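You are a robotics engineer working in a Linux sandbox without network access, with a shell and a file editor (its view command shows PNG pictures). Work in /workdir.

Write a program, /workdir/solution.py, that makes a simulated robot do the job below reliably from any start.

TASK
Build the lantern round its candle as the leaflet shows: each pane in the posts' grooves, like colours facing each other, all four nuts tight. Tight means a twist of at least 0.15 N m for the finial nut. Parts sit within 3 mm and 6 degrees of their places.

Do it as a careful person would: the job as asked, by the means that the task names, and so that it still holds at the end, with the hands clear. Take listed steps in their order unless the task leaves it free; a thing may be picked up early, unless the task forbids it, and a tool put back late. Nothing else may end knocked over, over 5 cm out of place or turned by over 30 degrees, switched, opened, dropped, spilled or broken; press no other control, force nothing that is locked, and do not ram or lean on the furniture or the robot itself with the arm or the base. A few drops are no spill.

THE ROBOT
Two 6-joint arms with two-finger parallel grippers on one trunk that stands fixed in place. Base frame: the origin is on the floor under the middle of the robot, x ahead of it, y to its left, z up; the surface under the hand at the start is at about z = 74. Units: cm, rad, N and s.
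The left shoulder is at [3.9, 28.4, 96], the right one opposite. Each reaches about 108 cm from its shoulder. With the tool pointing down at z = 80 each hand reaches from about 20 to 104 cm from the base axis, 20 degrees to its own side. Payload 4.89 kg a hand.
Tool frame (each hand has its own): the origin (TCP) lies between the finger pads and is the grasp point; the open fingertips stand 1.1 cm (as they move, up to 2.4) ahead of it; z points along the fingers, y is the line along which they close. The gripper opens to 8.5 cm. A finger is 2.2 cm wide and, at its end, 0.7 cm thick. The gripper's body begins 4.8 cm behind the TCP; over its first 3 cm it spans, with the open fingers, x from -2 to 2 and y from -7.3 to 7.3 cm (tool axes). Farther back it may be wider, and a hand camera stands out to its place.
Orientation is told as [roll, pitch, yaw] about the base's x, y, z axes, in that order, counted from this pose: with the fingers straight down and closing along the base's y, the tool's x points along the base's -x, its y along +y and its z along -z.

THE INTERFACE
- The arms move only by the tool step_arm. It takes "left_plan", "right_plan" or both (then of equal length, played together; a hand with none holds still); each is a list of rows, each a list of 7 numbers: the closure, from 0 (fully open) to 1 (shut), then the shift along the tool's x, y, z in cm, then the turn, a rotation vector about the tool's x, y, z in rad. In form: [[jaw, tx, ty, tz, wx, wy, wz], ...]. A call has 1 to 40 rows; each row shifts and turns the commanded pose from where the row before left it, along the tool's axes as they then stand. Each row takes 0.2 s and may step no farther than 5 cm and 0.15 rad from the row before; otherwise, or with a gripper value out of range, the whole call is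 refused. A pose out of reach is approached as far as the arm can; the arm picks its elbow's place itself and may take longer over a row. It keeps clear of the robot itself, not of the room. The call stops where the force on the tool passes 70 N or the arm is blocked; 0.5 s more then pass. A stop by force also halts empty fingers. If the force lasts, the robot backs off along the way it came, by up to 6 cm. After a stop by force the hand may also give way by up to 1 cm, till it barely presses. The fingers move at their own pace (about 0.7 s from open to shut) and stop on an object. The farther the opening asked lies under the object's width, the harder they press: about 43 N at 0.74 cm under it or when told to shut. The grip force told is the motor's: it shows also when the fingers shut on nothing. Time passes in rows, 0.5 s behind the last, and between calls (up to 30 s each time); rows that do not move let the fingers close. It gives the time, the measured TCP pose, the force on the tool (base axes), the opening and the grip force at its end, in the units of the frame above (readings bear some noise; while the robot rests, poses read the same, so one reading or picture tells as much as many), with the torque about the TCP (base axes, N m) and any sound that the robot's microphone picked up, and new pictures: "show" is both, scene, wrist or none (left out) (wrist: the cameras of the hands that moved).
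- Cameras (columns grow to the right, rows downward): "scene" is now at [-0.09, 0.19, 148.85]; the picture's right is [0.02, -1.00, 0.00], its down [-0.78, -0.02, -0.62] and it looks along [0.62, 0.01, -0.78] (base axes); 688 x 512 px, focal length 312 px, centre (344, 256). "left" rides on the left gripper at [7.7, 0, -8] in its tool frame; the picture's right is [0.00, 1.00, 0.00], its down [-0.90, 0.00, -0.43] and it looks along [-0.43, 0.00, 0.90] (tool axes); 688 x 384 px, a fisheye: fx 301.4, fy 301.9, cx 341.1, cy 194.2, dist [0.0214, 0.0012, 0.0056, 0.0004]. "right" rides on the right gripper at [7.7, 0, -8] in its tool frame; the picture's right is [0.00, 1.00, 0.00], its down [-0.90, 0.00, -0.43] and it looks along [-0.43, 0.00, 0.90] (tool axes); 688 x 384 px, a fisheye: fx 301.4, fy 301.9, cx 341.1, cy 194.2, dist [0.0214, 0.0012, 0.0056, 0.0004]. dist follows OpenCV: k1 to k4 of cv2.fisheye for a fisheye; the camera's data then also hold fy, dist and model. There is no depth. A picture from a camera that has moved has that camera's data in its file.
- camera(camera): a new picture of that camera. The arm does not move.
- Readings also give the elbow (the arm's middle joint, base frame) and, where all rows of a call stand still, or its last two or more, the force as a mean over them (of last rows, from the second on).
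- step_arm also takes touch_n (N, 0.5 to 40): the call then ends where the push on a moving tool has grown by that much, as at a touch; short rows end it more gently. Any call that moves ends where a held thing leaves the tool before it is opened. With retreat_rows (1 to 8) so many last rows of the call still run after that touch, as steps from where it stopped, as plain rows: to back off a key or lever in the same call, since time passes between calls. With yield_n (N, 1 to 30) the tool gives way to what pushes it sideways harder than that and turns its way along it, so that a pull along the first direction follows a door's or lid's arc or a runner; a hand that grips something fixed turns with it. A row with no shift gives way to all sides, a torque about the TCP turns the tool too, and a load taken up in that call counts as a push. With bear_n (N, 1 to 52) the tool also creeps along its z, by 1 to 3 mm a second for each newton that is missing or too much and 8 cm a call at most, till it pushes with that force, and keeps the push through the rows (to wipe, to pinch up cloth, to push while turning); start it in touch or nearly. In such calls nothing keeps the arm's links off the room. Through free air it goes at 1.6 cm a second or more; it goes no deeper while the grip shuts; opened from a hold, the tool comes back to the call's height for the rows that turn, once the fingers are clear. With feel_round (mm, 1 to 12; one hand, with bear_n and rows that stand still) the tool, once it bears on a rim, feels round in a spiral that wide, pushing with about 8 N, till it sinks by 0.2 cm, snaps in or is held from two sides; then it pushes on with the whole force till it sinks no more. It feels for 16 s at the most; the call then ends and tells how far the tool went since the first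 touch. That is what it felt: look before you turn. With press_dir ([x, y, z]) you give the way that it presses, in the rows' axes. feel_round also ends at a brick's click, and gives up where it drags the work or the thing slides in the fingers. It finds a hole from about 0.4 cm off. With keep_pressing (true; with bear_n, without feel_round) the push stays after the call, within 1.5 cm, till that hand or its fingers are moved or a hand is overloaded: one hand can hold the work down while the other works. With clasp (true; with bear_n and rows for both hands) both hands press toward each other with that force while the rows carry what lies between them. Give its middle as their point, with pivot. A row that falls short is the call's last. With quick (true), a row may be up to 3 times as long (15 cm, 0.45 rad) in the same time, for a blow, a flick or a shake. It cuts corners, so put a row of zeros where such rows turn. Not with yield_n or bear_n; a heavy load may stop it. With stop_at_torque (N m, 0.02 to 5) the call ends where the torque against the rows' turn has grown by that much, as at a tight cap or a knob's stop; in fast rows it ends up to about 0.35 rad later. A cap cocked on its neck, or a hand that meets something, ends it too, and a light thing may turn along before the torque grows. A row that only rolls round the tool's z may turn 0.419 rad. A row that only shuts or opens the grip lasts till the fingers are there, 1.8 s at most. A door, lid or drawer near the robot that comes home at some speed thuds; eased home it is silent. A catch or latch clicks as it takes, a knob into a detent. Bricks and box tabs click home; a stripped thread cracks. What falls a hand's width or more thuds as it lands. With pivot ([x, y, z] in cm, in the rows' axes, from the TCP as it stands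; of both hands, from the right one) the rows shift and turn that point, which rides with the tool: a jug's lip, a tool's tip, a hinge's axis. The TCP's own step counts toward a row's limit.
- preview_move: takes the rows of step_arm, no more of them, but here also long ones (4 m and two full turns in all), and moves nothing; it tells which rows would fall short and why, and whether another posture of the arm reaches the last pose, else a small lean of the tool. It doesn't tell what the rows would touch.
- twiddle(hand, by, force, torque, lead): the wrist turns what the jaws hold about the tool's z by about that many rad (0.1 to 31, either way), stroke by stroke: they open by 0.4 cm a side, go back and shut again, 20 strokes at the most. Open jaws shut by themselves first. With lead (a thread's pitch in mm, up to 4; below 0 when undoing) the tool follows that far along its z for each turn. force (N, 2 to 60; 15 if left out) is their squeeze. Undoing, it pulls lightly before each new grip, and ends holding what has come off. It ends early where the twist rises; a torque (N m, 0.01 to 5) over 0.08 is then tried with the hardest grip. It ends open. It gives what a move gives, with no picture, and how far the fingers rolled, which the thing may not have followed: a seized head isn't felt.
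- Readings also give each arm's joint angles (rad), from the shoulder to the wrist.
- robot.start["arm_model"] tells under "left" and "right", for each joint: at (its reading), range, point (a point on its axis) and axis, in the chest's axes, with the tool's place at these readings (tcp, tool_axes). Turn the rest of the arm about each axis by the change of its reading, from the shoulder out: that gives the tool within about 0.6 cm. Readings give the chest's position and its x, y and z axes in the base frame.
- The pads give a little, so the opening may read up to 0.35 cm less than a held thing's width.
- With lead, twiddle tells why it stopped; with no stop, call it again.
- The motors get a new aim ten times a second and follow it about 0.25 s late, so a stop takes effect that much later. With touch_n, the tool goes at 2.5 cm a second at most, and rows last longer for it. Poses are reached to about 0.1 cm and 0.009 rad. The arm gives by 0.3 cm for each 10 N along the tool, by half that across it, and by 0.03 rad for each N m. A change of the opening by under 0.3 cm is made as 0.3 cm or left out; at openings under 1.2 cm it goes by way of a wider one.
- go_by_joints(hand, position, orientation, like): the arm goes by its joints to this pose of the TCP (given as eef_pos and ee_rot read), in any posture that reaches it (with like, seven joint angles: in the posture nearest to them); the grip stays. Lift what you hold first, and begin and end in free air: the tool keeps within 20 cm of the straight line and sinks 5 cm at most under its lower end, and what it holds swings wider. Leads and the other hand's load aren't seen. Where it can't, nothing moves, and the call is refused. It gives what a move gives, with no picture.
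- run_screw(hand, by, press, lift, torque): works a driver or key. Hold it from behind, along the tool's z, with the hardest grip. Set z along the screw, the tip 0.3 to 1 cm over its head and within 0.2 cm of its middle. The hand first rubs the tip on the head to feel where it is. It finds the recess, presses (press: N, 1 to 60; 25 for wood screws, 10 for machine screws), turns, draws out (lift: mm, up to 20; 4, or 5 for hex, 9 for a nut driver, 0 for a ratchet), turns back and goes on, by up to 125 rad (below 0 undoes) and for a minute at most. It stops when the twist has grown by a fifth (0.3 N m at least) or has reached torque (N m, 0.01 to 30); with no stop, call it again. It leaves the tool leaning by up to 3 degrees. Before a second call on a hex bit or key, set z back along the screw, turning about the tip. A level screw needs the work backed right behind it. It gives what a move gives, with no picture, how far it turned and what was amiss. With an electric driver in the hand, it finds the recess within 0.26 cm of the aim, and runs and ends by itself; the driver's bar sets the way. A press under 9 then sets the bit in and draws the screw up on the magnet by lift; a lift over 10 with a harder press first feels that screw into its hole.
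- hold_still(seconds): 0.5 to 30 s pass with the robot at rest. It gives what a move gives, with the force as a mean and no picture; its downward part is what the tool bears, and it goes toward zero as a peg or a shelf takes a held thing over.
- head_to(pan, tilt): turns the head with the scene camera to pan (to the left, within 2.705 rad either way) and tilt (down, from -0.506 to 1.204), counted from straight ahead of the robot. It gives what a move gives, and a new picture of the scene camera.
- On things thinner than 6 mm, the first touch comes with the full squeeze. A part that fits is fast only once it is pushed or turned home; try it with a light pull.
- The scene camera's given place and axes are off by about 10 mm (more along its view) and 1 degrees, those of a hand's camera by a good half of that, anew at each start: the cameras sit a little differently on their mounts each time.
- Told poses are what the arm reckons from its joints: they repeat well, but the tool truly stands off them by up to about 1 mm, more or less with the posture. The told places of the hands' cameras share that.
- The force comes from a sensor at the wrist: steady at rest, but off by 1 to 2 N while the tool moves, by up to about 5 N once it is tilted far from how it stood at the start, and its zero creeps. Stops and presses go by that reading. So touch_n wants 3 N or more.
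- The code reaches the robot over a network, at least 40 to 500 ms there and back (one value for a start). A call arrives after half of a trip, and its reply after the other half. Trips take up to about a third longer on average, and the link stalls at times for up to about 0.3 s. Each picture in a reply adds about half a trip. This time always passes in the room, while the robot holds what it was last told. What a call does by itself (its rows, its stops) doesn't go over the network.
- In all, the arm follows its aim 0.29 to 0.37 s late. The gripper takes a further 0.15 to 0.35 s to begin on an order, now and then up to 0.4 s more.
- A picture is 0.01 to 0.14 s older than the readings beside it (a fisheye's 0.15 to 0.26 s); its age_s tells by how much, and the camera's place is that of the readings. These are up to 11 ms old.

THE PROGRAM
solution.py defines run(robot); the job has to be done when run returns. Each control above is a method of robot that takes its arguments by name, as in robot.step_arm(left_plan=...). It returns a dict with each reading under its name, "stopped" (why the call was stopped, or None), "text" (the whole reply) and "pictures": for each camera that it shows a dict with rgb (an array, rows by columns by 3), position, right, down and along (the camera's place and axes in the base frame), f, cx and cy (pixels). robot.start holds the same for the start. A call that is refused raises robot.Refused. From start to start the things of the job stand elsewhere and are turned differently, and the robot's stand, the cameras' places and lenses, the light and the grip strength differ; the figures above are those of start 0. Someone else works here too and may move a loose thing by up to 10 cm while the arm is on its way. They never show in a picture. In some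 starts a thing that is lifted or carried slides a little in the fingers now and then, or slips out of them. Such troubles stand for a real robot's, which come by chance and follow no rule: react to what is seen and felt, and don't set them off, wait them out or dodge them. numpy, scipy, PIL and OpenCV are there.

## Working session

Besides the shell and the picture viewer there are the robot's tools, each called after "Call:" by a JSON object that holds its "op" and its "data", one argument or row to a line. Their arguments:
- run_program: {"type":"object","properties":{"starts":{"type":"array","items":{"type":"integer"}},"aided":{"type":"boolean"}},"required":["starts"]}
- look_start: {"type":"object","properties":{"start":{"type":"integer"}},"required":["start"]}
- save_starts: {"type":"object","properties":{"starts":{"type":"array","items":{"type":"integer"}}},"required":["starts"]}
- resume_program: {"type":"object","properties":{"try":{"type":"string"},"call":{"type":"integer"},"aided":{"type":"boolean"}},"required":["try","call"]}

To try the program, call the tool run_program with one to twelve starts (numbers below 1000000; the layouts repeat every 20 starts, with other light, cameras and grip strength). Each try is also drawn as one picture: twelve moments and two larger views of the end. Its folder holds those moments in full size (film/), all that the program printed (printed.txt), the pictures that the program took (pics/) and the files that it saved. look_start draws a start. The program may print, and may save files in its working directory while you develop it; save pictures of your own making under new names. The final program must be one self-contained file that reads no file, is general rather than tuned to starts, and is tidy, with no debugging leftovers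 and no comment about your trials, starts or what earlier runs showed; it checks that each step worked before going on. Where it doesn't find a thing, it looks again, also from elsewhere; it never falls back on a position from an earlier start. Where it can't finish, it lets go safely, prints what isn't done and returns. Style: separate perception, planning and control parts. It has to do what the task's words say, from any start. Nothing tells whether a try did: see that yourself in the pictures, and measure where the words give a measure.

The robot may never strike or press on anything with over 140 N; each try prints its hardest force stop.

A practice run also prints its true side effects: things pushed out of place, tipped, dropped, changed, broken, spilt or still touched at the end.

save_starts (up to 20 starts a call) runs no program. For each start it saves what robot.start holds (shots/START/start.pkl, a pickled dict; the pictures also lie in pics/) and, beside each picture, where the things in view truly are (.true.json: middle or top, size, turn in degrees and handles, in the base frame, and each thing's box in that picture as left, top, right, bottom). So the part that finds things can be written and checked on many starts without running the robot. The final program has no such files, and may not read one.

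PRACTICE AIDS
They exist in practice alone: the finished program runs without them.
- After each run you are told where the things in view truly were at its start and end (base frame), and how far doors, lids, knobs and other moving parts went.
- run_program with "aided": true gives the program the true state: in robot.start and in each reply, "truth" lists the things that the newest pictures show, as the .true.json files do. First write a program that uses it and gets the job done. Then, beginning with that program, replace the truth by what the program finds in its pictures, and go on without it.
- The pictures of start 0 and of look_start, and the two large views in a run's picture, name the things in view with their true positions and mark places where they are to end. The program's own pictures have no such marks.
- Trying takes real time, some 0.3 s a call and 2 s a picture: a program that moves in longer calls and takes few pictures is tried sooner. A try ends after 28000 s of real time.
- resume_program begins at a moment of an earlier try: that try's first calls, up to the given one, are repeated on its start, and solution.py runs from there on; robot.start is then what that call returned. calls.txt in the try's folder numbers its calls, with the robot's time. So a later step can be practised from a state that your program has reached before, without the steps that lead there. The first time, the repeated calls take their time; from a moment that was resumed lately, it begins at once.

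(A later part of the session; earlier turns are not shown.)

```bash
cd /workdir && cat src/g_job.py src/f_screw.py
```

```text
from f_screw import *
# =============================================================================
# The job
# =============================================================================

OUTWARD = {"left": 1, "right": -1}
NOMINAL_TABLE = 74.0
SURVEY_SPOTS = ((48, 32), (68, 32), (88, 32), (84, 9), (66, 9), (48, 9))
CALIBRATION_POSES = (((0, 0, 28), 0, 0), ((0, 4, 20), -QUARTER, 0.4), ((0, -4, 19), -QUARTER, -0.45),
                     ((0, 4, 19), QUARTER, -0.45), ((0, 0, 18), QUARTER, 0), ((0, 0, 18), 0, 0))
TRIES = 6


class Job:
    """Keeps track of what is where, and builds the lantern part by part."""

    def __init__(self, robot):
        self.arms = {side: Arm(robot, side) for side in OUTWARD}
        self.table = NOMINAL_TABLE
        self.bases = {}             # the base's pose as each hand reckons it
        self.built = {}             # for each filled seat, the part, posed from the base
        self.loose = []             # all that stands beside the lantern
        self.table_top = None
        self.surveys = 0

    # ---- what is where

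    def lantern(self, side="left"):
        base = self.bases[side]
        return [Thing("base", base)] + [Thing(part.kind, base @ part.pose, part.colour) for part in self.built.values()]

    def things(self, side="left", without=None):
        return [thing for thing in self.loose if thing is not without] + self.lantern(side)

    def hands(self):
        return {side: (arm.reach, arm.aim) for side, arm in self.arms.items()}

    def move_lantern(self, side, base):
        change = base @ inverse(self.bases[side])
        self.bases = {hand: change @ old for hand, old in self.bases.items()}

    # ---- moving about

    def safe_height(self, arm, tool):
        if not self.bases:
            return self.table + 22
        return max(safe_height(self.things(), frame, arm.held) for frame in (arm.aim, tool))

    def go(self, arm, tool):
        """Takes this hand to a pose, once the other one is out of the way."""
        for other in self.arms.values():
            if other is not arm:
                self.park(other)
        arm.travel(tool, self.safe_height(arm, tool))

    def park(self, arm):
        rest = tool_pose([45, 50 * OUTWARD[arm.side], self.table + 30])
        if gap(arm.aim, rest) > 1:
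            arm.travel(rest, self.safe_height(arm, rest))

    def view_from(self, arm, tool):
        self.go(arm, arm.reach.within(tool))
        return arm.loaded(arm.look())

    # ---- looking

    def survey_views(self, arm):
        """Pictures of the hand's half of the table. Each survey takes them from other places."""
        x, y = ((0, 0), (4, 5), (-4, -4))[self.surveys % 3]
        if not arm.held:
            arm.grip(FULL_OPENING)
        views = [self.view_from(arm, tool_pose([ahead + x, (aside + y) * OUTWARD[arm.side], self.table + 33],
                                               0, -0.2 if ahead < 80 else 0))
                 for ahead, aside in SURVEY_SPOTS]
        arm.wood = wood_tint(views, self.table)
        for view in views:
            view.wood = arm.wood
        return views

    def survey_both(self):
        views = {side: self.survey_views(arm) for side, arm in self.arms.items()}
        self.surveys += 1
        return views, Evidence(views["left"] + views["right"], self.table)

    def get_bearings(self):
        """Finds the base, calibrates each hand's camera on it, and maps the table."""
        self.bases = {}
        views, evidence = self.survey_both()
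        base, bases = Finder(evidence).base(), {}
        if base is None:
            raise Setback("the base isn't to be seen")
        for side in ("right", "left"):
            arm = self.arms[side]
            close = [self.view_from(arm, tool_pose(base[:3, 3] + offset, yaw, tilt))
                     for offset, yaw, tilt in CALIBRATION_POSES]
            fit, arm.mount = calibrate(close + views[side], base)
            print("      calibration", side, fit.share(), P(fit.pose), fit.mount_step) #DBG
            if fit.share() < 0.75:
                raise Setback("the base isn't where it was seen")
            bases[side] = fit.pose
            for view in views[side]:
                view.camera = view.tool @ arm.mount
        self.bases, self.table = bases, np.mean([base[2, 3] for base in bases.values()])
        self.take_stock(Evidence(views["left"] + views["right"], self.table))

    def take_stock(self, evidence):
        finder = Finder(evidence)
        wanted = {seat.kind for seat in SEATS if seat not in self.built}
        self.loose, self.table_top = finder.all_round(self.bases["left"], "roof" in wanted), finder.top
        print("\n      stock", [(t.name, *np.round(t.pose[:2, 3], 1).tolist()) for t in self.loose]) #DBG

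    def survey(self):
        """Maps the table anew, and follows the lantern if it has been moved."""
        views, evidence = self.survey_both()
        for side in self.arms:
            fit = fit_lantern(views[side], self.bases[side], list(self.built.values()), [], 0.5)
            print("      resurvey", side, fit.share(), P(inverse(self.bases[side]) @ fit.pose)) #DBG
            found = Finder(evidence).base() if fit.share() < 0.4 else None
            if found is not None:
                turn = wrapped(yaw_of(found) - yaw_of(self.bases[side]), QUARTER)
                guess = upright([*found[:2, 3], self.bases[side][2, 3]], yaw_of(self.bases[side]) + turn)
                fit = fit_lantern(views[side], guess, list(self.built.values()), [], 1.5)
            if fit.share() >= 0.4 and corner_shift(self.bases[side], fit.pose) > 0.25:
                self.move_lantern(side, fit.pose)
        self.take_stock(evidence)

    def sight_lantern(self, arm, view):
        """Follows a small shift of the lantern, as far as the view shows it."""
        base = self.bases[arm.side]
        fit = fit_lantern([view], base, list(self.built.values()), self.loose, 0.2)
        print(f"      lantern: {len(fit.met)} {fit.share():.2f}", P(inverse(base) @ fit.pose)[[0, 1, 5]]) #DBG
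        if len(fit.met) >= 30 and fit.share() < 0.3:
            raise Setback("the lantern isn't where it was")
        if len(fit.met) >= 40 and fit.share() > 0.65 and corner_shift(base, fit.pose) > 0.12:
            self.move_lantern(arm.side, fit.pose)

    def examine(self, arm, thing, views):
        """Measures a thing's pose in the last of the views; a post's grooves are looked for in all."""
        found = measure_standing(views[-1:], thing, self.things(arm.side, thing))
        if found is None:
            raise Setback(f"the {thing.name} isn't where it was seen")
        thing.pose = found
        if thing.kind == "post":
            thing.pose, clarity = grooves_ahead(views, found)
            print("      grooves", round(clarity, 2)) #DBG
            return clarity > 0.3
        return True

    # ---- picking up

    def choose(self, seat):
        """The part for the seat that can be brought there best, or else be moved to where it can."""
        parts = sorted((thing for thing in self.loose if thing.name == seat.name), key=lambda thing: thing.pose[0, 3])
        if not parts:
            raise Setback(f"no {seat.name} is to be seen")
        for plan in (self.plan_to_seat, self.plan_aside):
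            transfer = next(filter(None, (plan(part, seat) for part in parts)), None)
            if transfer:
                return transfer, plan
        raise Setback(f"no hand can get at the {seat.name}")

    def plan_to_seat(self, thing, seat):
        return plan_assembly(self.hands(), thing, seat, self.bases["left"], self.loose + self.lantern())

    def plan_aside(self, thing, _seat):
        if thing.kind in ROUND:
            return plan_stopover(self.hands(), thing, self.bases["left"], self.loose + self.lantern(), self.table_top)
        return None

    def look_over(self, transfer):
        """Checks from the safe height that the part is there, and how it stands."""
        arm, thing = self.arms[transfer.side], transfer.thing
        pick = thing.pose @ transfer.grip
        arm.grip(HANDLING[thing.kind].opening)
        views = [self.view_from(arm, at_height(pick, self.safe_height(arm, pick) + 1))]
        for turn in (1, -1):
            if self.examine(arm, thing, views):
                return
            side_on = tool_pose(arm.aim[:3, 3], arm.reach.posture(pick)[0] + turn * QUARTER)
            views.append(self.view_from(arm, side_on @ pose([-4, 0, -2])))
        self.examine(arm, thing, views)

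    def pick_up(self, transfer):
        arm, thing, handling = self.arms[transfer.side], transfer.thing, HANDLING[transfer.thing.kind]
        above = thing.solids[-1].frame[2, 3] + thing.solids[-1].height + 3.5
        arm.grip(handling.opening)
        self.go(arm, at_height(thing.pose @ transfer.grip, above + 1.5))
        found = measure_standing([arm.look()], thing, self.things(arm.side, thing))
        if found is None:
            raise Setback(f"the {thing.name} isn't where it was seen")
        thing.pose = found
        pick = thing.pose @ transfer.grip
        arm.move(at_height(pick, above))
        if arm.feel(pick):
            raise Setback(f"something is in the way of the {thing.name}")
        arm.grip(0)
        if not handling.width[0] <= arm.opening <= handling.width[1]:
            raise Setback(f"the fingers didn't close on the {thing.name}")
        landing = between_pads(inverse(arm.pose) @ pick, thing.kind == "roof")
        arm.held = Thing(thing.kind, landing @ inverse(transfer.grip), thing.colour)
        self.loose.remove(thing)
        arm.move(arm.reach.within(raised(arm.aim, 3.2), SPARE_REACH), stride=0.8)

    # ---- putting in place

    def line_up(self, arm, seat, entry):
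        """Brings the load's foot just over its entry, allowing for any slide in the fingers. Returns the goal."""
        def goal():
            return self.bases[arm.side] @ seat

        def tool(height):
            return raised(goal(), height + entry - seat[2, 3]) @ inverse(arm.held.pose)

        self.go(arm, arm.reach.within(tool(1.5), SPARE_REACH))
        for look in range(5):
            view = arm.look()
            slide = measure_slide(view, arm.held)
            if slide is None:
                raise Setback(f"the {arm.held.name} can't be made out in the hand")
            before = tool(0)
            arm.held.pose = slide @ arm.held.pose
            if look == 0:
                self.sight_lantern(arm, arm.loaded(view))
            if look > 0 and corner_shift(before, tool(0)) < 0.15:
                break
            arm.move(tool(0.3), stride=1.0)
        arm.follow(tool(0.3))
        arm.centre_load(goal())
        return goal()

    def lower(self, arm, goal, entry):
        """Lets the load into its hole or grooves, and down till it stands."""
        def short():
            return arm.load_pose[2, 3] - goal[2, 3]

        depth = entry - (goal[2, 3] - self.bases[arm.side][2, 3])
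        if arm.feel(raised(arm.aim, -min(1.5, short() + 0.4)), 4, 0.15) and short() > 0.3:
            print("      caught at", short(), arm.force) #DBG
            arm.feel_round(3)
            print("      felt round", short(), P(inverse(goal) @ arm.load_pose), arm.force) #DBG
            if short() > max(depth - 0.4, 0.3):
                raise Setback(f"the {arm.held.name} doesn't go in")
        for force in (6, 9, 12):
            if short() < 0.3:
                break
            if not arm.feel(raised(arm.aim, -max(short() - 1, 0)), force):
                arm.feel(raised(arm.aim, -short() - 0.4), force, 0.15)
            print("      lowered", force, short(), arm.force) #DBG
        if short() > 0.5:
            raise Setback(f"the {arm.held.name} doesn't go all the way down")

    def put_nut_on(self, arm, seat):
        rod = (self.bases[arm.side] @ seat)[:3, 3]
        seat = pose(seat[:3, 3], (inverse(self.bases[arm.side]) @ wound_up(arm, rod) @ inverse(grip_on("nut", 0, 0)))[:3, :3])
        arm.held.pose = arm.held.pose @ upright([0, 0, 0], yaw_of(inverse(arm.held.pose)))
        goal = self.line_up(arm, seat, ROD_TOP)
        if not arm.feel(raised(arm.aim, -1.0), 3, 0.1):
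            raise Setback("the nut didn't meet its rod")
        print("      nut touch", arm.load_pose[:3, 3] - goal[:3, 3]) #DBG
        screw_down(arm, (goal @ grip_on("nut", 0, 0))[:3, 3], start_thread(arm))

    def put_down(self, arm, seat, entry):
        """Sets the load on the seat and lets go. After a setback it draws the load back, looks round and tries again."""
        handling = HANDLING[arm.held.kind]
        for attempt in range(4):
            try:
                if arm.held.kind == "nut" and entry == ROD_TOP:
                    self.put_nut_on(arm, seat)
                else:
                    self.lower(arm, self.line_up(arm, seat, entry), entry)
                arm.release(handling.opening - 0.4)
                return
            except Setback as setback:
                if not arm.held or attempt == 3:
                    raise
                print(f"Trying again: {setback}.")
                self.rise(arm)
                if attempt:
                    self.survey()

    def rise(self, arm):
        arm.follow(arm.reach.within(at_height(arm.aim, max(arm.aim[2, 3], self.safe_height(arm, arm.aim))), SPARE_REACH),
                   stride=1.5)

    def confirm(self, arm, seat):
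        """Looks at what was just put down. Returns it as it stands, posed from the base."""
        part = Thing(seat.kind, self.bases[arm.side] @ seat.pose, seat.colour)
        above = at_height(tool_pose(part.pose[:3, 3], yaw_of(arm.aim)), self.safe_height(arm, arm.aim) + 2)
        for tool in (above, above @ pose([-4, 3, -2]), above @ pose([-4, -3, -2])):
            view = self.view_from(arm, tool)
            found = measure_standing([view], part, self.things(arm.side), 0.2)
            if found is not None:
                return Thing(seat.kind, inverse(self.bases[arm.side]) @ found, seat.colour)
        raise Setback(f"the {seat.name} isn't to be seen where it was put")

    # ---- the whole

    def bring(self, transfer, plan, seat):
        """Carries out one transfer. Returns the part as it then stands, posed from the base."""
        self.look_over(transfer)
        transfer = plan(transfer.thing, seat)
        if transfer is None:
            raise Setback(f"no hand can get at the {seat.name}")
        arm = self.arms[transfer.side]
        print(f"   t={arm.reading['time_s']} {transfer.side} {transfer.thing.name} from", transfer.thing.pose[:2, 3], "yaw", round(yaw_of(transfer.thing.pose @ transfer.grip), 2), "tilt", round(lean_of(transfer.grip), 2), "to", transfer.seat.pose[:3, 3]) #DBG
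        self.pick_up(transfer)
        self.put_down(arm, transfer.seat.pose, HANDLING[seat.kind].entry if plan == self.plan_to_seat else 0.6)
        return self.confirm(arm, transfer.seat)

    def set_aside(self, transfer):
        part = self.bring(transfer, self.plan_aside, transfer.seat)
        self.loose.append(Thing(part.kind, self.bases[transfer.side] @ part.pose))

    def free_the_nuts(self):
        """Moves those nuts into the open that the finished lantern would keep the hands from."""
        base = self.bases["left"]
        finished = [Thing("base", base)] + [Thing(seat.kind, base @ seat.pose) for seat in SEATS if seat.kind != "nut"]
        fixtures = [thing for thing in self.loose if thing.kind in ("leaflet", "board", "rack")]
        for nut in [thing for thing in self.loose if thing.kind == "nut" and gap(thing.pose, base) < 18]:
            if not any(plan_assembly(self.hands(), nut, seat, base, finished + fixtures) for seat in SEATS[-4:]):
                transfer = self.plan_aside(nut, None)
                if transfer:
                    self.set_aside(transfer)

    def fill(self, seat):
        transfer, plan = self.choose(seat)
        if plan == self.plan_aside:
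            self.set_aside(transfer)
            transfer, plan = self.choose(seat)
        if plan == self.plan_aside:
            raise Setback(f"no hand can bring the {seat.name} to its place")
        part = self.bring(transfer, plan, seat)
        print("      seated", P(inverse(seat.pose) @ part.pose)) #DBG
        self.built[seat] = part

    def free_hands(self):
        for arm in self.arms.values():
            if arm.held:
                self.rise(arm)
            elif arm.jaw == 1:
                arm.grip(min(arm.opening + 1.5, FULL_OPENING))
            self.rise(arm)

    def persist(self, step, *arguments):
        for attempt in range(TRIES):
            try:
                if attempt:
                    self.free_hands()
                    if self.bases:
                        self.survey()
                return step(*arguments)
            except Setback as setback:
                if attempt == TRIES - 1 or any(arm.held for arm in self.arms.values()):
                    raise
                print(f"Looking again: {setback}.")

    def build(self):
        self.persist(self.get_bearings)
        for seat in SEATS:
            self.persist(self.fill, seat)
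            if seat.kind == "candle":
                self.persist(self.free_the_nuts)

    def withdraw(self):
        self.free_hands()
        for arm in self.arms.values():
            self.park(arm)


def run(robot):
    job = Job(robot)
    try:
        job.build()
        print("The lantern is built, and its four nuts are tight.")
    except (Setback, robot.Refused) as setback:
        missing = ", ".join(seat.name for seat in SEATS if seat not in job.built)
        print(f"Stopping: {setback}. Not in place: {missing}.")
    job.withdraw()
from e_control import *
# =============================================================================
# Control: screwing a nut on
# =============================================================================

WOUND_UP, ROLL_STEP, STROKE_STEPS = 2.5, 0.4, 13
THREAD_PITCH, LEAST_TURN = 0.1, 30.0
SNUG, TIGHT = 0.12, 0.3
NUT_CLEAR = 3.4


def wound_up(arm, position, roll=WOUND_UP):
    """The upright tool at this position, with the wrist turned back for a stroke."""
    return tool_pose(position, arm.reach.posture(tool_pose(position))[0] + roll)


def stroke(arm, lead=0.0, **options):
    """Turns clockwise as far as the wrist goes. Returns the angle, and whether the twist stopped it."""
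    before = arm.wrist_angle
    row = [0, 0, lead * ROLL_STEP / (2 * np.pi), 0, 0, ROLL_STEP]
    stopped = arm.send([row] * STROKE_STEPS + [arm.STILL], stop_at_torque=SNUG, **options)
    print("      stroke", round(arm.wrist_angle - before, 2), arm.pose[:3, 3], arm.force, arm.twist, arm.opening, stopped) #DBG
    return abs(arm.wrist_angle - before), stopped is not None


def start_thread(arm):
    """Gives the nut on the rod's tip a first turn, and tries it with a light pull. Returns the angle."""
    turned, _ = stroke(arm, bear_n=3)
    arm.move(raised(arm.aim, 0.1))
    caught = arm.feel(raised(arm.aim, 0.4), 3, 0.05)
    print("      pull", caught, arm.pose[:3, 3], arm.force) #DBG
    if not caught:
        raise Setback("the nut hasn't caught its thread")
    return turned


def grip_anew(arm, tool):
    """Lets go of the nut, turns to the tool pose and grips again. Returns the twist that is read with open fingers."""
    arm.release(NUT_CLEAR)
    back = arm.reach.unwound_yaw(tool) - arm.reach.unwound_yaw(arm.pose)
    count = int(abs(back) / ROLL_STEP) + 1
    arm.send([[0, 0, 0, 0, 0, -back / count]] * count + [arm.STILL])
    arm.move(tool)
    idle = arm.twist
    arm.grip(0)
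    if arm.opening < HANDLING["nut"].width[0]:
        raise Setback("the nut isn't on its rod")
    return idle


def tighten(arm, position):
    """Turns on in small steps. True once the nut holds against the full twist."""
    idle = grip_anew(arm, wound_up(arm, position, 1.5))
    for _ in range(30):
        arm.send([[0, 0, 0, 0, 0, 0.03]] * 2 + [arm.STILL] * 2)
        print("      tighten", round(arm.twist - idle, 2), end="") #DBG
        if abs(arm.twist - idle) >= TIGHT:
            return True
    return False


def screw_down(arm, position, turned):
    """Runs a nut that has caught its thread down, with the TCP at the position, and tightens it."""
    for _ in range(14):
        grip_anew(arm, wound_up(arm, position))
        angle, snug = stroke(arm, THREAD_PITCH)
        turned += angle
        if snug and turned > LEAST_TURN and tighten(arm, position):
            print("\n      turned", turned) #DBG
            return
    raise Setback("the nut doesn't come tight")
```

```bash
cd /workdir && cat src/e_control.py src/d_plan.py
```

```text
from d_plan import *
# =============================================================================
# Control: one arm
# =============================================================================


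class Setback(Exception):
    """A step didn't work out, and is to be tried anew after a fresh look."""


class Arm:
    """Moves one hand through poses, grips, and takes the hand's pictures."""

    STILL = [0.0] * 6

    def __init__(self, robot, side):
        self.robot, self.side = robot, side
        self.reach = Reach(robot.start, side)
        self.mount, self.wood = NOMINAL_MOUNT, None
        self.reading = robot.start
        self.aim = self.pose
        self.jaw = 0.0
        self.held = None            # the thing in the fingers, posed in the tool's frame

    @property
    def pose(self):
        axes = Rotation.from_euler("xyz", self.reading[self.side + "_ee_rot"]).as_matrix()
        return pose(self.reading[self.side + "_eef_pos"], axes @ FINGERS_DOWN)

    @property
    def opening(self):
        return self.reading[self.side + "_width"]

    @property
    def force(self):
        return np.array(self.reading.get(self.side + "_mean force", self.reading[self.side + "_ft_force"]))

    @property
    def twist(self):
        return self.reading[self.side + "_moment"][2]

    @property
    def wrist_angle(self):
        return self.reading[self.side + "_joint angles"][-1]

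    @property
    def load_pose(self):
        return self.pose @ self.held.pose

    def send(self, rows, **options):
        """Plays rows. Returns why the call was stopped, or None."""
        plan = [[float(value) for value in (self.jaw, *row)] for row in rows]
        self.reading = self.robot.step_arm(**{self.side + "_plan": plan}, **options)
        self.aim = self.pose
        self.check_hold()
        return self.reading["stopped"]

    def check_hold(self):
        if self.held and self.opening < HANDLING[self.held.kind].width[0] - 0.03:
            name, self.held = self.held.name, None
            raise Setback(f"the {name} left the {self.side} hand")

    def follow(self, *targets, stride=4.0, **options):
        """Goes through the targets. Returns why it stopped early, or None."""
        frames = [self.aim]
        for target in targets:
            frames += self.reach.path(frames[-1], target, stride)
        steps = [inverse(before) @ after for before, after in zip(frames, frames[1:])]
        rows = [[*step[:3, 3], *rotation_vector(step)] for step in steps] + [self.STILL] * 2
        for first in range(0, len(rows), 40):
            stopped = self.send(rows[first:first + 40], **options)
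            if stopped:
                return stopped
        self.aim = frames[-1]
        return None

    def move(self, *targets, stride=4.0):
        """Goes through free air."""
        for _ in range(3):
            stopped = self.follow(*targets, stride=stride)
            if stopped:
                raise Setback(f"the {self.side} hand was stopped: {stopped}")
            miss = inverse(self.aim) @ self.pose
            if np.linalg.norm(miss[:3, 3]) < 0.12 and np.linalg.norm(rotation_vector(miss)) < 0.012:
                return
            self.aim, targets = self.pose, targets[-1:]
        if np.linalg.norm(miss[:3, 3]) > 0.5:
            raise Setback(f"the {self.side} hand fell short of its aim")

    def travel(self, target, height):
        """Goes up to the height, across, and down to the target."""
        ends = [self.reach.within(at_height(frame, max(height, frame[2, 3])), SPARE_REACH) for frame in (self.aim, target)]
        self.move(*[frame for frame, end in zip(ends, (self.aim, target)) if frame[2, 3] > end[2, 3] + 0.05], target)

    def feel(self, target, force=5.0, stride=0.45):
        """Goes slowly to the target. True if it touched something on the way."""
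        return self.follow(target, stride=stride, touch_n=force) is not None

    def centre_load(self, goal):
        """Takes out what the arm missed in landing, so that the load's foot is right over the goal."""
        for _ in range(3):
            miss = (goal[:3, 3] - self.load_pose[:3, 3]) * [1, 1, 0]
            if np.abs(miss).max() < 0.035:
                return
            self.follow(shifted(self.aim, miss))

    def feel_round(self, width):
        """Bears down and circles till the load finds its way in."""
        self.send([self.STILL] * 3, bear_n=5, feel_round=width, press_dir=[float(x) for x in -self.pose[2, :3]])

    def grip(self, opening):
        aim, self.jaw = self.aim, float(np.clip(1 - opening / FULL_OPENING, 0, 1))
        if not self.send([self.STILL]):
            self.aim = aim

    def release(self, opening):
        self.held = None
        self.grip(opening)

    def look(self):
        picture = self.robot.camera(camera=self.side)["pictures"][self.side]
        view = View(picture, self.pose[:3, 3], self.mount, self.opening)
        view.wood = self.wood
        return view

    def loaded(self, view):
        """The view, with what the hand's load hides left out."""
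        view.load = [solid.moved(view.tool) for solid in self.held.solids] if self.held else []
        return view
from d_reach import *
# =============================================================================
# Planning: the order of work, grips and free ways
# =============================================================================

# The leaflet's steps after the base. Poses count from the base; a post's grooves face its x and y.
SEATS = [
    Thing("candle", pose(BASE_FLOOR * UP)),
    *(Thing("post", upright(at + BASE_FLOOR * UP, (2 + n) * QUARTER)) for n, at in enumerate(corners(ROD_OFFSET))),
    *(Thing("pane", upright(BASE_FLOOR * UP, n * QUARTER) @ pose([0, ROD_OFFSET, 0]), ("violet", "amber")[n % 2])
      for n in (3, 1, 0, 2)),
    Thing("roof", pose((BASE_FLOOR + POST_HEIGHT) * UP)),
    *(Thing("nut", pose(corners(ROD_OFFSET)[n] + (BASE_FLOOR + POST_HEIGHT + ROOF_PLATE) * UP)) for n in (0, 2, 1, 3)),
]


@dataclass(frozen=True)
class Handling:
    contact: float      # height over the foot at which the pads bear
    ahead: float        # how far that is ahead of the TCP
    opening: float      # the opening for closing in
    width: tuple        # the openings that mean a good hold
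    grips: int          # in how many turns the part can be gripped
    turns: int          # in how many turns it fits its seat
    entry: float        # height over the table at which its foot meets the lantern


HANDLING = {
    "candle": Handling(4.1, 0.8, 6.5, (3.9, 4.6), 24, 24, RING_TOP),
    "post": Handling(9.4, 0.6, 3.6, (1.8, 2.2), 4, 1, ROD_TOP),
    "pane": Handling(9.3, 0.9, 2.6, (0.15, 0.45), 2, 2, BASE_FLOOR + POST_HEIGHT),
    "roof": Handling(3.1, 1.3, 5.5, (3.3, 3.8), 8, 4, ROD_TOP),
    "nut": Handling(0.8, 1.85, 4.2, (2.2, 2.75), 24, 24, ROD_TOP),
}
TILTS = (0.0, 0.2, -0.2, 0.35, -0.35, 0.5, -0.5)
SPARE_REACH, WRIST_RADIUS = 0.6, 6.0


def grip_on(kind, yaw, tilt):
    """The tool's pose in the part's frame. A leaning tool keeps its fingertips as high as an upright one."""
    handling = HANDLING[kind]
    return tool_pose((handling.contact + 0.9 * abs(tilt)) * UP, yaw, tilt) @ pose(-handling.ahead * UP)


@cache
def hand_skin(opening):
    """Points on the gripper and its camera, in the tool frame."""
    tip, half = fingertip(opening), opening / 2
    solids = [block(2.0, 7.3, 4.5, (0, 0, -9.2)), cylinder(3.9, 8, (0, 0, -17.2)),
              block(1.3, 2.2, 4.6, (-4.3, 0, -12.3)), block(1.75, 2.0, 3.8, (8.05, 0, -11.6))]
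    for side in (-1, 1):
        solids += [block(1.1, 0.68, 3.8, (0, side * (half + 0.68), tip - 3.8)),
                   block(1.75, 1.6, tip + 0.9, (0, side * (half + 1.6), -4.7)),
                   block(1.75, 0.7, 1.5, (0, side * (half + 3.9), -4.7))]
    return np.concatenate([solid.skin(0.9) for solid in solids])


def load_skin(held):
    return np.concatenate([solid.skin(0.9) for solid in held.solids])


def safe_height(things, tool, held=None):
    """The TCP's height at which hand and load pass over everything but the leaflet."""
    tops = [solid.frame[2, 3] + solid.height for thing in things if thing.kind != "leaflet" for solid in thing.solids]
    points = hand_skin(2.0) if held is None else np.concatenate([hand_skin(2.0), load_skin(held)])
    return max(tops) + 1.5 - (points @ tool[2, :3]).min()


def clearance(reach, tool, opening, held, things):
    """The least room that the hand has on its way between this pose and the safe height."""
    if reach.slack(tool) < SPARE_REACH or not reach.can_turn(tool):
        return -np.inf
    solids = [solid for thing in things if thing.kind == "leaflet" or gap(thing.pose, tool) < 26 for solid in thing.solids]
    least, top = 3.0, safe_height(things, tool, held)
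    for z in np.linspace(tool[2, 3], top, 2 + int((top - tool[2, 3]) / 2.5)):
        frame = reach.within(at_height(tool, z), SPARE_REACH)
        points = hand_skin(opening)
        if gap(frame, tool) > 0.01:
            if held.kind not in ROUND:
                return -np.inf
            points = np.concatenate([points, load_skin(held)])
        points, wrist = carry_points(frame, points), np.array(reach.posture(frame)[1:3])
        for solid in solids:
            least = min(least, solid.distance(points).min(), solid.distance(wrist).min() - WRIST_RADIUS)
    return least


@dataclass
class Transfer:
    """Which hand takes which thing by which grip, and the seat, in its chosen turn, that it goes to."""
    side: str
    thing: Thing
    grip: np.ndarray
    seat: Thing
    cost: float


def plan_transfer(hands, thing, seat, base, things, tilts=TILTS):
    """The best way for one of the hands, {side: (reach, tool pose)}, to bring the thing to the seat, or None."""
    handling, others = HANDLING[thing.kind], [other for other in things if other is not thing]
    for tilt in tilts:
        options = []
        for side, (reach, now) in hands.items():
            room_at_seat = {}
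            for grip in (grip_on(thing.kind, 2 * np.pi * n / handling.grips, tilt) for n in range(handling.grips)):
                pick, held = thing.pose @ grip, Thing(thing.kind, inverse(grip))
                room = clearance(reach, pick, handling.opening, held, others)
                if room < 0.4:
                    continue
                cost = (0.04 * abs(pick[1, 3] - reach.shoulder[1]) - min(room, 2.5) - 0.3 * min(reach.slack(pick), 3)
                        + 0.15 * abs(reach.unwound_yaw(pick) - reach.unwound_yaw(now)))
                for turn in range(handling.turns):
                    turned = seat.pose @ upright([0, 0, 0], 2 * np.pi * turn / handling.turns)
                    place = base @ turned @ grip
                    key = round(yaw_of(place) / 0.1)
                    if key not in room_at_seat:
                        room_at_seat[key] = clearance(reach, place, handling.opening, held, others)
                    if room_at_seat[key] > 0.1:
                        effort = (0.1 * abs(reach.unwound_yaw(place) - reach.unwound_yaw(pick))
                                  + 0.05 * gap(place @ NOMINAL_MOUNT, base) - min(room_at_seat[key], 1.5))
                        options.append(Transfer(side, thing, grip, Thing(seat.kind, turned, seat.colour), cost + effort))
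        if options:
            return min(options, key=lambda option: option.cost)
    return None


def plan_assembly(hands, thing, seat, base, things):
    """A nut can only be screwed on with the tool upright."""
    return plan_transfer(hands, thing, seat, base, things, TILTS[:1] if thing.kind == "nut" else TILTS)


def plan_stopover(hands, thing, base, things, table_top):
    """A transfer to an open spot of the table that both hands can reach, or None."""
    spots = np.insert(table_top[::37], 2, base[2, 3] + 0.1, axis=1)
    room = np.min([solid.distance(spots) for other in things if other is not thing for solid in other.solids], 0)
    room = np.minimum(room, np.linalg.norm(spots - base[:3, 3], axis=1) - 14)
    merit = np.minimum(room, 9) - 0.1 * np.linalg.norm(spots - thing.pose[:3, 3], axis=1)
    handy = [n for n in np.argsort(-merit) if room[n] > 4 and spots[n, 0] < base[0, 3]
             and all(reach.slack(tool_pose(spots[n] + 20 * UP)) > 3 for reach, _ in hands.values())]
    for n in handy[:60:20]:
        seat = Thing(thing.kind, inverse(base) @ pose(spots[n] - 0.1 * UP), thing.colour)
        transfer = plan_transfer(hands, thing, seat, base, things)
        if transfer:
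            return transfer
    return None
```

```bash
cd /workdir && cat src/c_measure.py src/c_find.py src/d_reach.py
```

```text
from c_find import *
# =============================================================================
# Perception: measuring things from close by
# =============================================================================

EDGES = {"base": base_edges, "candle": candle_edges, "post": post_edges, "roof": roof_edges, "nut": nut_edges,
         "amber pane": lambda eye: pane_edges(eye, AMBER), "violet pane": lambda eye: pane_edges(eye, VIOLET)}
MADE_OF = {"base": "iron", "candle": "wax", "post": "iron", "roof": "iron", "nut": "brass"}
ROUND = ("candle", "nut")


def hidden_by(things, eye, points):
    hidden = np.zeros(len(points), bool)
    for thing in things:
        for solid in thing.solids:
            hidden |= solid.hides(eye, points)
    return hidden


def group_edges(members, screens=()):
    """One edge model for things whose poses are given in a common frame; the screens only hide edges."""
    def model(eye):
        edges = Edges()
        for member in members:
            own = EDGES[member.name](carry_points(inverse(member.pose), eye))
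            own.rows[:, :3] = own.rows[:, :3] @ member.pose[:3, :3].T
            own.rows[:, 0] += member.pose[:3, 3]
            others = [other for other in (*members, *screens) if other is not member]
            keep = ~hidden_by(others, eye, own.rows[:, 0] + 0.02 * UP)
            edges.rows = np.concatenate([edges.rows, own.rows[keep]])
            edges.names = np.concatenate([edges.names, own.names[keep]])
        return edges
    return model


def likeness(view, thing, others=()):
    """The share of the thing's picture that shows its material."""
    body = thing.solids[0]
    points = Solid(body.frame @ pose(0.1 * body.height * UP), np.multiply(body.half, 0.7), 0.8 * body.height,
                   0.7 * body.radius).skin(0.5)
    points = points[view.sees(points) & ~hidden_by(others, view.eye, points)]
    if len(points) < 10:
        return 0.0
    layer = materials(view)[MATERIALS.index(thing.colour or MADE_OF[thing.kind])]
    return float(resample(layer, view.project(points)).mean())


def soundness(fit):
    """The share of the edges that were met. A pane's ends are short but tell most, so they count as much as the rest."""
    return (fit.share() + fit.share("end")) / 2 if "end" in fit.names else fit.share()


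def best_fit(views, model, start, spread, trials, others=()):
    """Fits from the start pose and, unless that is convincing, also from the start nudged by each trial."""
    def fit(trial):
        return fit_edges(views, model, nudged(start, np.array(trial, float)), spread, (10, 6, 3, 1.5, 1.5),
                         hidden=lambda view, points: hidden_by(others, view.eye, points))

    best = fit([0] * 6)
    return best if soundness(best) > 0.88 else max([best, *map(fit, trials)], key=soundness)


def measure_standing(views, thing, others, leeway=0.5):
    """Where a thing stands that is within about the leeway of its supposed place, or None."""
    spread = (leeway, leeway, 0, 0, 0, 0 if thing.kind in ROUND else 0.08)
    fit = best_fit(views, EDGES[thing.name], thing.pose, spread, [(*at, 0, 0, 0) for at in corners(0.7 * leeway)], others)
    look = likeness(views[-1], Thing(thing.kind, fit.pose, thing.colour), others)
    print(f"      standing {thing.name}: {soundness(fit):.2f} {look:.2f}", np.round(P(inverse(thing.pose) @ fit.pose), 3)) #DBG
    return fit.pose if soundness(fit) > 0.6 and look > 0.35 else None


def grooves_ahead(views, frame):
    """The post's frame, turned so that the grooves face its x and y, and how clear that is."""
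    notch = np.array([[0.66, 0, POST_HEIGHT], [0.76, 0, POST_HEIGHT], [0.86, 0, POST_HEIGHT]])
    depth = np.zeros(4)
    for quarter in range(4):
        side = frame @ upright([0, 0, 0], quarter * QUARTER)
        for view in views:
            middle, left, right = (tints(view.colours(view.project(carry_points(side, notch + [0, y, 0]))))
                                   for y in (0, 0.55, -0.55))
            depth[quarter] += min(np.linalg.norm(middle - flank, axis=1).mean() for flank in (left, right)) / len(views)
    first = int(np.argmax(depth + np.roll(depth, -1)))
    grooved, plain = np.roll(depth, -first).reshape(2, 2)
    return frame @ upright([0, 0, 0], first * QUARTER), float(grooved.min() - plain.max())


def between_pads(change, spins):
    """The part of a change, in the tool's axes, that a thing clamped between two flat pads can make."""
    return pose(change[:3, 3] * [1, 0, 1], rotation(rotation_vector(change) * [0, 1, spins]))


def measure_slide(view, held):
    """How a thing, given in the tool's frame, has slid in the fingers, or None if that can't be seen."""
    spins, model = held.kind == "roof", group_edges([held])
    pitch, spin = (0.03, 0.15) if spins else (0.1, 0.005)
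    trials = [(x, 0, 0, 0, 1.2 * turn * pitch, 1.2 * turn * spin) for x in (-0.3, 0, 0.3) for turn in (-1, 0, 1) if x or turn]
    steady = fit_edges([view], model, view.tool, (0.03, 0.05, 0.03, 0.005, 0.003, 0.005), (3, 2, 1.5))
    slid = best_fit([view], model, view.tool, (0.3, 0.05, 0.2, 0.005, pitch, spin), trials)
    print(f"      held {held.name}: {soundness(steady):.2f} {soundness(slid):.2f}", P(inverse(view.tool) @ steady.pose), P(inverse(view.tool) @ slid.pose)) #DBG
    fit = slid if soundness(slid) > soundness(steady) + 0.1 else steady
    return between_pads(inverse(view.tool) @ fit.pose, spins) if soundness(fit) > 0.55 else None


def fit_lantern(views, base, parts, others, leeway):
    """Fits the base, with the posts and roof that are on it so far. The parts' poses count from the base."""
    rigid = [Thing("base", pose())] + [part for part in parts if part.kind in ("post", "roof")]
    model = group_edges(rigid, [part for part in parts if part not in rigid])
    return fit_edges(views, model, base, (leeway, leeway, 0, 0, 0, 0.1 * leeway), (4 + 8 * leeway, 5, 2.5, 1.5, 1.5),
                     hidden=lambda view, points: hidden_by(others, view.eye, points))


def P(T): return np.r_[T[:3,3],rotation_vector(T)] #DBG
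from b_fit import *
# =============================================================================
# Perception: finding the parts on the table
# =============================================================================

CELL = 0.25
GRID_X, GRID_Y = np.arange(26, 122, CELL), np.arange(-58, 58, CELL)
GRID = np.stack(np.meshgrid(GRID_X, GRID_Y, indexing="ij"), -1)
MATERIALS = ("wood", "timber", "iron", "brass", "amber", "violet", "wax", "paper")


def tints(rgb):
    """Redness, blueness and lightness on a log scale, so that light and colour cast only shift them."""
    red, green, blue = np.moveaxis(np.log(np.maximum(rgb, 0) + 6), -1, 0)
    return np.stack([red - green, blue - green, green], -1)


def wood_tint(views, table):
    """The table's redness and blueness in one camera's views."""
    spots = np.insert(GRID[48:260:6, 70:400:6].reshape(-1, 2), 2, table, axis=1)
    seen = [tints(view.colours(view.project(spots[view.sees(spots)]))) for view in views]
    return np.median(np.concatenate(seen), 0)[:2]


def ramp(values, low, high):
    return np.clip((values - low) / (high - low), 0, 1)


def materials(view):
    """For each pixel, how much it looks like each material, and whether it shows the table's things at all."""
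    red, blue, light = np.moveaxis(tints(cv2.GaussianBlur(view.rgb, (0, 0), 1.0)) - [*view.wood, 0], -1, 0)
    pixels = np.stack(np.meshgrid(np.arange(0, red.shape[1], 2), np.arange(0, red.shape[0], 2)), -1)
    valid = view.sees((view.eye + 30 * view.rays(pixels)).reshape(-1, 3)).reshape(pixels.shape[:2])
    valid = cv2.erode(cv2.resize(valid.astype(np.uint8), red.shape[::-1]), np.ones((7, 7))) > 0
    bare = valid & (np.abs(red) < 0.04) & (np.abs(blue) < 0.06)
    light = light - np.median(light[bare if bare.sum() > 2000 else valid])
    orange = red - 0.1 + 0.17 * blue
    grey = ramp(blue, 0.12, 0.19) * ramp(red, 0.04, -0.04)
    dark = ramp(blue, 0.0, 0.07) * ramp(red, 0.07, 0.02)
    found = {
        "wood": ramp(np.abs(red), 0.09, 0.05) * ramp(np.abs(blue), 0.13, 0.08) * ramp(light, -0.7, -0.5),
        "timber": ramp(red, 0.04, 0.08) * ramp(np.abs(blue + 0.1), 0.28, 0.2) * ramp(light, -0.15, -0.3),
        "iron": np.maximum(grey * ramp(light, -0.2, -0.4), dark * ramp(light, -0.7, -0.9)),
        "brass": ramp(blue, -0.18, -0.32) * ramp(orange, 0.03, -0.02),
        "amber": ramp(blue, -0.22, -0.38) * ramp(orange, 0.02, 0.08),
        "violet": ramp(blue, 0.2, 0.4) * ramp(red, 0.03, 0.1),
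        "wax": ramp(blue - red, 0.11, 0.17) * ramp(blue - red, 0.32, 0.26) * ramp(light, -0.1, 0.1),
        "paper": ramp(blue - red, 0.22, 0.3) * ramp(red, 0.04, -0.04) * ramp(light, -0.3, -0.1),
    }
    return [(layer * valid).astype(np.float32) for layer in (*(found[name] for name in MATERIALS), valid)]


class Evidence:
    """What a set of views tells about each spot above the table."""

    def __init__(self, views, table):
        self.views, self.table = views, table
        self.layers = [materials(view) for view in views]
        self.sums = {}

    def votes(self, height):
        """For each material, the weight of the views that show it at this height; under "all", of all views."""
        if height not in self.sums:
            points = np.insert(GRID, 2, self.table + height, axis=2)
            total = 0
            for view, layers in zip(self.views, self.layers):
                pixels = view.project(points).astype(np.float32)
                way = view.eye - points
                weight = (np.maximum(way[..., 2], 0) / np.linalg.norm(way, axis=-1)) ** 3
                total = total + weight * np.array([cv2.remap(layer, pixels, None, cv2.INTER_LINEAR) for layer in layers])
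            self.sums[height] = dict(zip((*MATERIALS, "all"), total.astype(np.float32)))
        return self.sums[height]

    def share(self, material, height):
        votes = self.votes(height)
        return votes[material] / (votes["all"] + 0.1)

    def outline(self, height, *names, against=("wood", "paper")):
        """Where the materials show and next to no view sees what lies beneath."""
        seen, bare = (sum(self.votes(height)[name] for name in group) for group in (names, against))
        return seen / (seen + 2.5 * bare + 0.1)


def stencil(half, yaw=0.0, radius=0.0, middle=(0, 0)):
    """A rounded rectangle as an averaging kernel for maps of the grid."""
    size = int((np.hypot(*half) + radius + np.hypot(*middle)) / CELL) + 1
    cells = np.stack(np.mgrid[-size:size + 1, -size:size + 1], -1) * CELL
    beyond = np.maximum(np.abs(cells @ rotation([0, 0, yaw])[:2, :2] - middle) - half, 0)
    return ramp(np.linalg.norm(beyond, axis=-1), radius + CELL, radius).astype(np.float32)


def mean_under(layer, kernel):
    return cv2.filter2D(layer, -1, kernel / kernel.sum(), borderType=cv2.BORDER_CONSTANT)


def standing_out(layer, half, yaw=0.0, radius=0.0, rim=1.5):
    """For each spot, by how much the layer is higher within the outline than in a rim round it."""
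    inner, outer = stencil(half, yaw, radius), stencil(half, yaw, radius + rim)
    inside, whole = mean_under(layer, inner), mean_under(layer, outer)
    return (inside - whole) * outer.sum() / (outer.sum() - inner.sum())


class Finder:
    """Picks things out of the evidence one by one; what is found hides its ground from later searches."""

    def __init__(self, evidence):
        self.share, self.outline, self.table = evidence.share, evidence.outline, evidence.table
        count, patches, areas, _ = cv2.connectedComponentsWithStats((self.share("wood", 0) > 0.8).astype(np.uint8))
        self.free = np.zeros(GRID.shape[:2], np.uint8)
        if count > 1:
            bare = patches == 1 + areas[1:, cv2.CC_STAT_AREA].argmax()
            cv2.fillConvexPoly(self.free, cv2.convexHull(np.argwhere(bare)[:, ::-1]), 1)
        self.top = GRID[cv2.erode(self.free, np.ones((65, 65))) > 0]

    def best(self, merit, yaws=(0.0,), foot=0.0):
        """The highest merit among the free spots and the yaws, and the pose that has it."""
        maps = np.array([merit(yaw) * self.free for yaw in yaws])
        turn, row, column = np.unravel_index(maps.argmax(), maps.shape)
        return float(maps[turn, row, column]), upright([*GRID[row, column], self.table + foot], yaws[turn])

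    def cover(self, frame, half, radius):
        self.free[Solid(frame, half, 1, radius).distance(np.insert(GRID, 2, frame[2, 3] + 0.5, axis=2)) < 0] = 0

    def leaflet(self):
        paper = self.outline(0.3, "paper", against=("wood",))

        def merit(yaw):
            strip, apron = stencil((1, LEAFLET_HALF), yaw, 0, (1, 0)), stencil((1, LEAFLET_HALF), yaw, 0, (-1, 0))
            ends = sum(stencil((1, 2), yaw, 0, (1, side * (LEAFLET_HALF + 2))) for side in (-1, 1))
            return mean_under(paper, strip) - mean_under(paper, apron) - 0.5 * mean_under(paper, ends)

        merit, frame = self.best(merit, np.radians(np.arange(-30, 31, 1.5)))
        if merit < 0.45:
            return []
        self.cover(frame @ pose([30, 0, 0]), (30, LEAFLET_HALF), 0.3)
        return [Thing("leaflet", frame)]

    def plates(self, kinds):
        """The wide things. The surest goes first, since they resemble each other."""
        iron, timber = self.outline(1.0, "iron"), self.outline(1.6, "timber")
        filled = self.outline(2.2, "timber", "amber", "violet")
        knob = mean_under(self.share("brass", KNOB_TOP), stencil((0, 0), 0, 1.2))
        signs = {"base": (iron, -knob, QUARTER), "roof": (iron, knob - 1, QUARTER),
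                 "board": (timber, 0, QUARTER), "rack": (filled, 0, np.pi)}

        def search(kind):
            layer, bonus, period = signs[kind]
            return self.best(lambda yaw: standing_out(layer, SHAPES[kind][0].half, yaw) + 0.5 * bonus,
                             np.arange(-period / 2, period / 2, np.radians(3)))

        things = []
        for kind in sorted(kinds, key=lambda kind: -search(kind)[0]):
            merit, frame = search(kind)
            print(kind, round(merit, 2)) #DBG
            if merit > 0.3:
                things.append(Thing(kind, frame))
                self.cover(frame, SHAPES[kind][0].half, 0.5)
        return things

    def round_things(self, kind, layer, radius, least):
        merits, things = standing_out(layer, (0, 0), 0, radius, 1.0), []
        for _ in range(6):
            merit, frame = self.best(lambda yaw: merits)
            print(kind, round(merit, 2), end="; ") #DBG
            if merit < least:
                break
            things.append(Thing(kind, frame))
            self.cover(frame, (0, 0), 2 * radius)
        return things

    def along(self, layer, points):
        return resample(layer, (points[:, 1::-1] - GRID[0, 0, ::-1]) / CELL).mean()

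    def posts(self, board):
        """The posts on the board's pegs."""
        column = mean_under(np.min([self.share("iron", height) for height in (5, 8.5, 12)], 0), stencil((0, 0), 0, 0.5))
        column = cv2.dilate(column, np.ones((5, 5)))
        frames = [raised(board.pose @ pose(peg), BOARD_TOP) for peg in corners(PEG_OFFSET)]
        print("posts", [round(float(self.along(column, frame[None, :3, 3])), 2) for frame in frames]) #DBG
        return [Thing("post", frame) for frame in frames if self.along(column, frame[None, :3, 3]) > 0.45]

    def panes(self, rack):
        """The panes in the rack's slots."""
        things, line = [], np.outer(np.linspace(-3, 3, 13), [1, 0, 0])
        for slot in RACK_SLOTS:
            merit, colour, shift = max(
                (self.along(self.share(colour, 10.3), carry_points(rack.pose, line + [0, slot + shift, 0])), colour, shift)
                for colour in ("amber", "violet") for shift in np.arange(-0.8, 0.81, 0.1))
            print("pane", colour, round(float(merit), 2), round(shift, 1), end="; ") #DBG
            if merit > 0.7:
                things.append(Thing("pane", rack.pose @ pose([0, slot + shift, RACK_FLOOR]), colour))
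        return things

    def base(self):
        """The empty base, or None."""
        self.leaflet()
        return next((thing.pose for thing in self.plates(["base", "roof"]) if thing.kind == "base"), None)

    def all_round(self, base, with_roof):
        """Everything that stands beside the lantern."""
        self.cover(base, SHAPES["base"][0].half, 0.5)
        things = self.leaflet() + self.plates(["board", "rack"] + ["roof"] * with_roof)
        things += [post for board in things if board.kind == "board" for post in self.posts(board)]
        things += [pane for rack in things if rack.kind == "rack" for pane in self.panes(rack)]
        things += self.round_things("candle", self.share("wax", CANDLE_HEIGHT), CANDLE_RADIUS - 0.1, 0.45)
        return things + self.round_things("nut", self.outline(NUT_COLLAR, "brass"), NUT_RADIUS - 0.1, 0.45)
from c_measure import *
# =============================================================================
# Planning: what an arm can reach
# =============================================================================


class Reach:
    """The geometry of one arm, elbow up, taken from the robot's own model of it."""

    WRIST_STOP = 2.95

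    def __init__(self, start, side):
        model = start["arm_model"][side]
        points, across = np.array(model["point"]), np.array(model["axis"][1])
        spans = np.diff(points, axis=0)
        lengths = np.linalg.norm(spans - np.outer(spans @ across, across), axis=1)
        self.shoulder = points[0] + start["chest position"]
        self.offset = (points[5] - points[0]) @ across
        self.span = lengths[2] + lengths[3]
        self.drop = (model["tcp"] - points[5]) @ np.array(model["tool_axes"][2])
        wrist = model["tcp"] - self.drop * np.array(model["tool_axes"][2])
        self.knuckle = np.linalg.norm(wrist - points[5])

    def posture(self, tool):
        """The arm's heading, its wrist's two joints (base frame) and the last joint's angle."""
        wrist = tool[:3, 3] - self.drop * tool[:3, 2]
        x, y, _ = wrist - self.shoulder
        heading = np.arctan2(y, x) - np.arcsin(self.offset / max(np.hypot(x, y), 20))
        out = np.cross(tool[:3, 2], [-np.sin(heading), np.cos(heading), 0])
        out /= np.linalg.norm(out)
        return heading, wrist, wrist - self.knuckle * out, np.arctan2(-out @ tool[:3, 1], -out @ tool[:3, 0])

    def slack(self, tool):
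        """How many cm farther the arm could stretch; below zero where the pose is too far away."""
        inner = self.posture(tool)[2]
        return self.span - np.sqrt(max(((inner - self.shoulder) ** 2).sum() - self.offset ** 2, 0))

    def can_turn(self, tool):
        return abs(self.posture(tool)[3]) < self.WRIST_STOP

    def unwound_yaw(self, tool):
        """The tool's yaw, counted so that the last joint needn't pass its stop."""
        heading, _, _, roll = self.posture(tool)
        return heading + roll + wrapped(yaw_of(tool) - heading - roll)

    def within(self, tool, spare=1.5):
        """The pose, drawn toward the shoulder as far as need be."""
        for _ in range(4):
            lack = spare - self.slack(tool)
            if lack <= 0:
                break
            heading = self.posture(tool)[0]
            tool = shifted(tool, -1.05 * lack * np.array([np.cos(heading), np.sin(heading), 0]))
        return tool

    def path(self, start, end, stride):
        """Poses from start to end that ease in and out and stay within reach."""
        yaws = [self.unwound_yaw(frame) for frame in (start, end)]
        first, last = (rotation([0, 0, -yaw]) @ frame[:3, :3] for yaw, frame in zip(yaws, (start, end)))
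        swing, way = rotation_vector(first.T @ last), end[:3, 3] - start[:3, 3]
        spare = min(1.0, self.slack(start), self.slack(end)) - 0.3
        size = max(np.linalg.norm(way) / stride, (abs(yaws[1] - yaws[0]) + np.linalg.norm(swing)) / 0.14)
        for count in range(int(np.ceil(size + 1e-6)), 400):
            steps = np.array([0.35, 0.7, *np.ones(count - 2), 0.7, 0.35] if count > 2 and stride > 1 else np.ones(count))
            frames = [self.within(pose(start[:3, 3] + part * way,
                                       rotation([0, 0, yaws[0] + part * (yaws[1] - yaws[0])])
                                       @ first @ rotation(part * swing)), spare)
                      for part in np.cumsum(steps) / steps.sum()]
            if np.linalg.norm(np.diff([frame[:3, 3] for frame in [start, *frames]], axis=0), axis=1).max() < 4.9:
                break
        return frames
```

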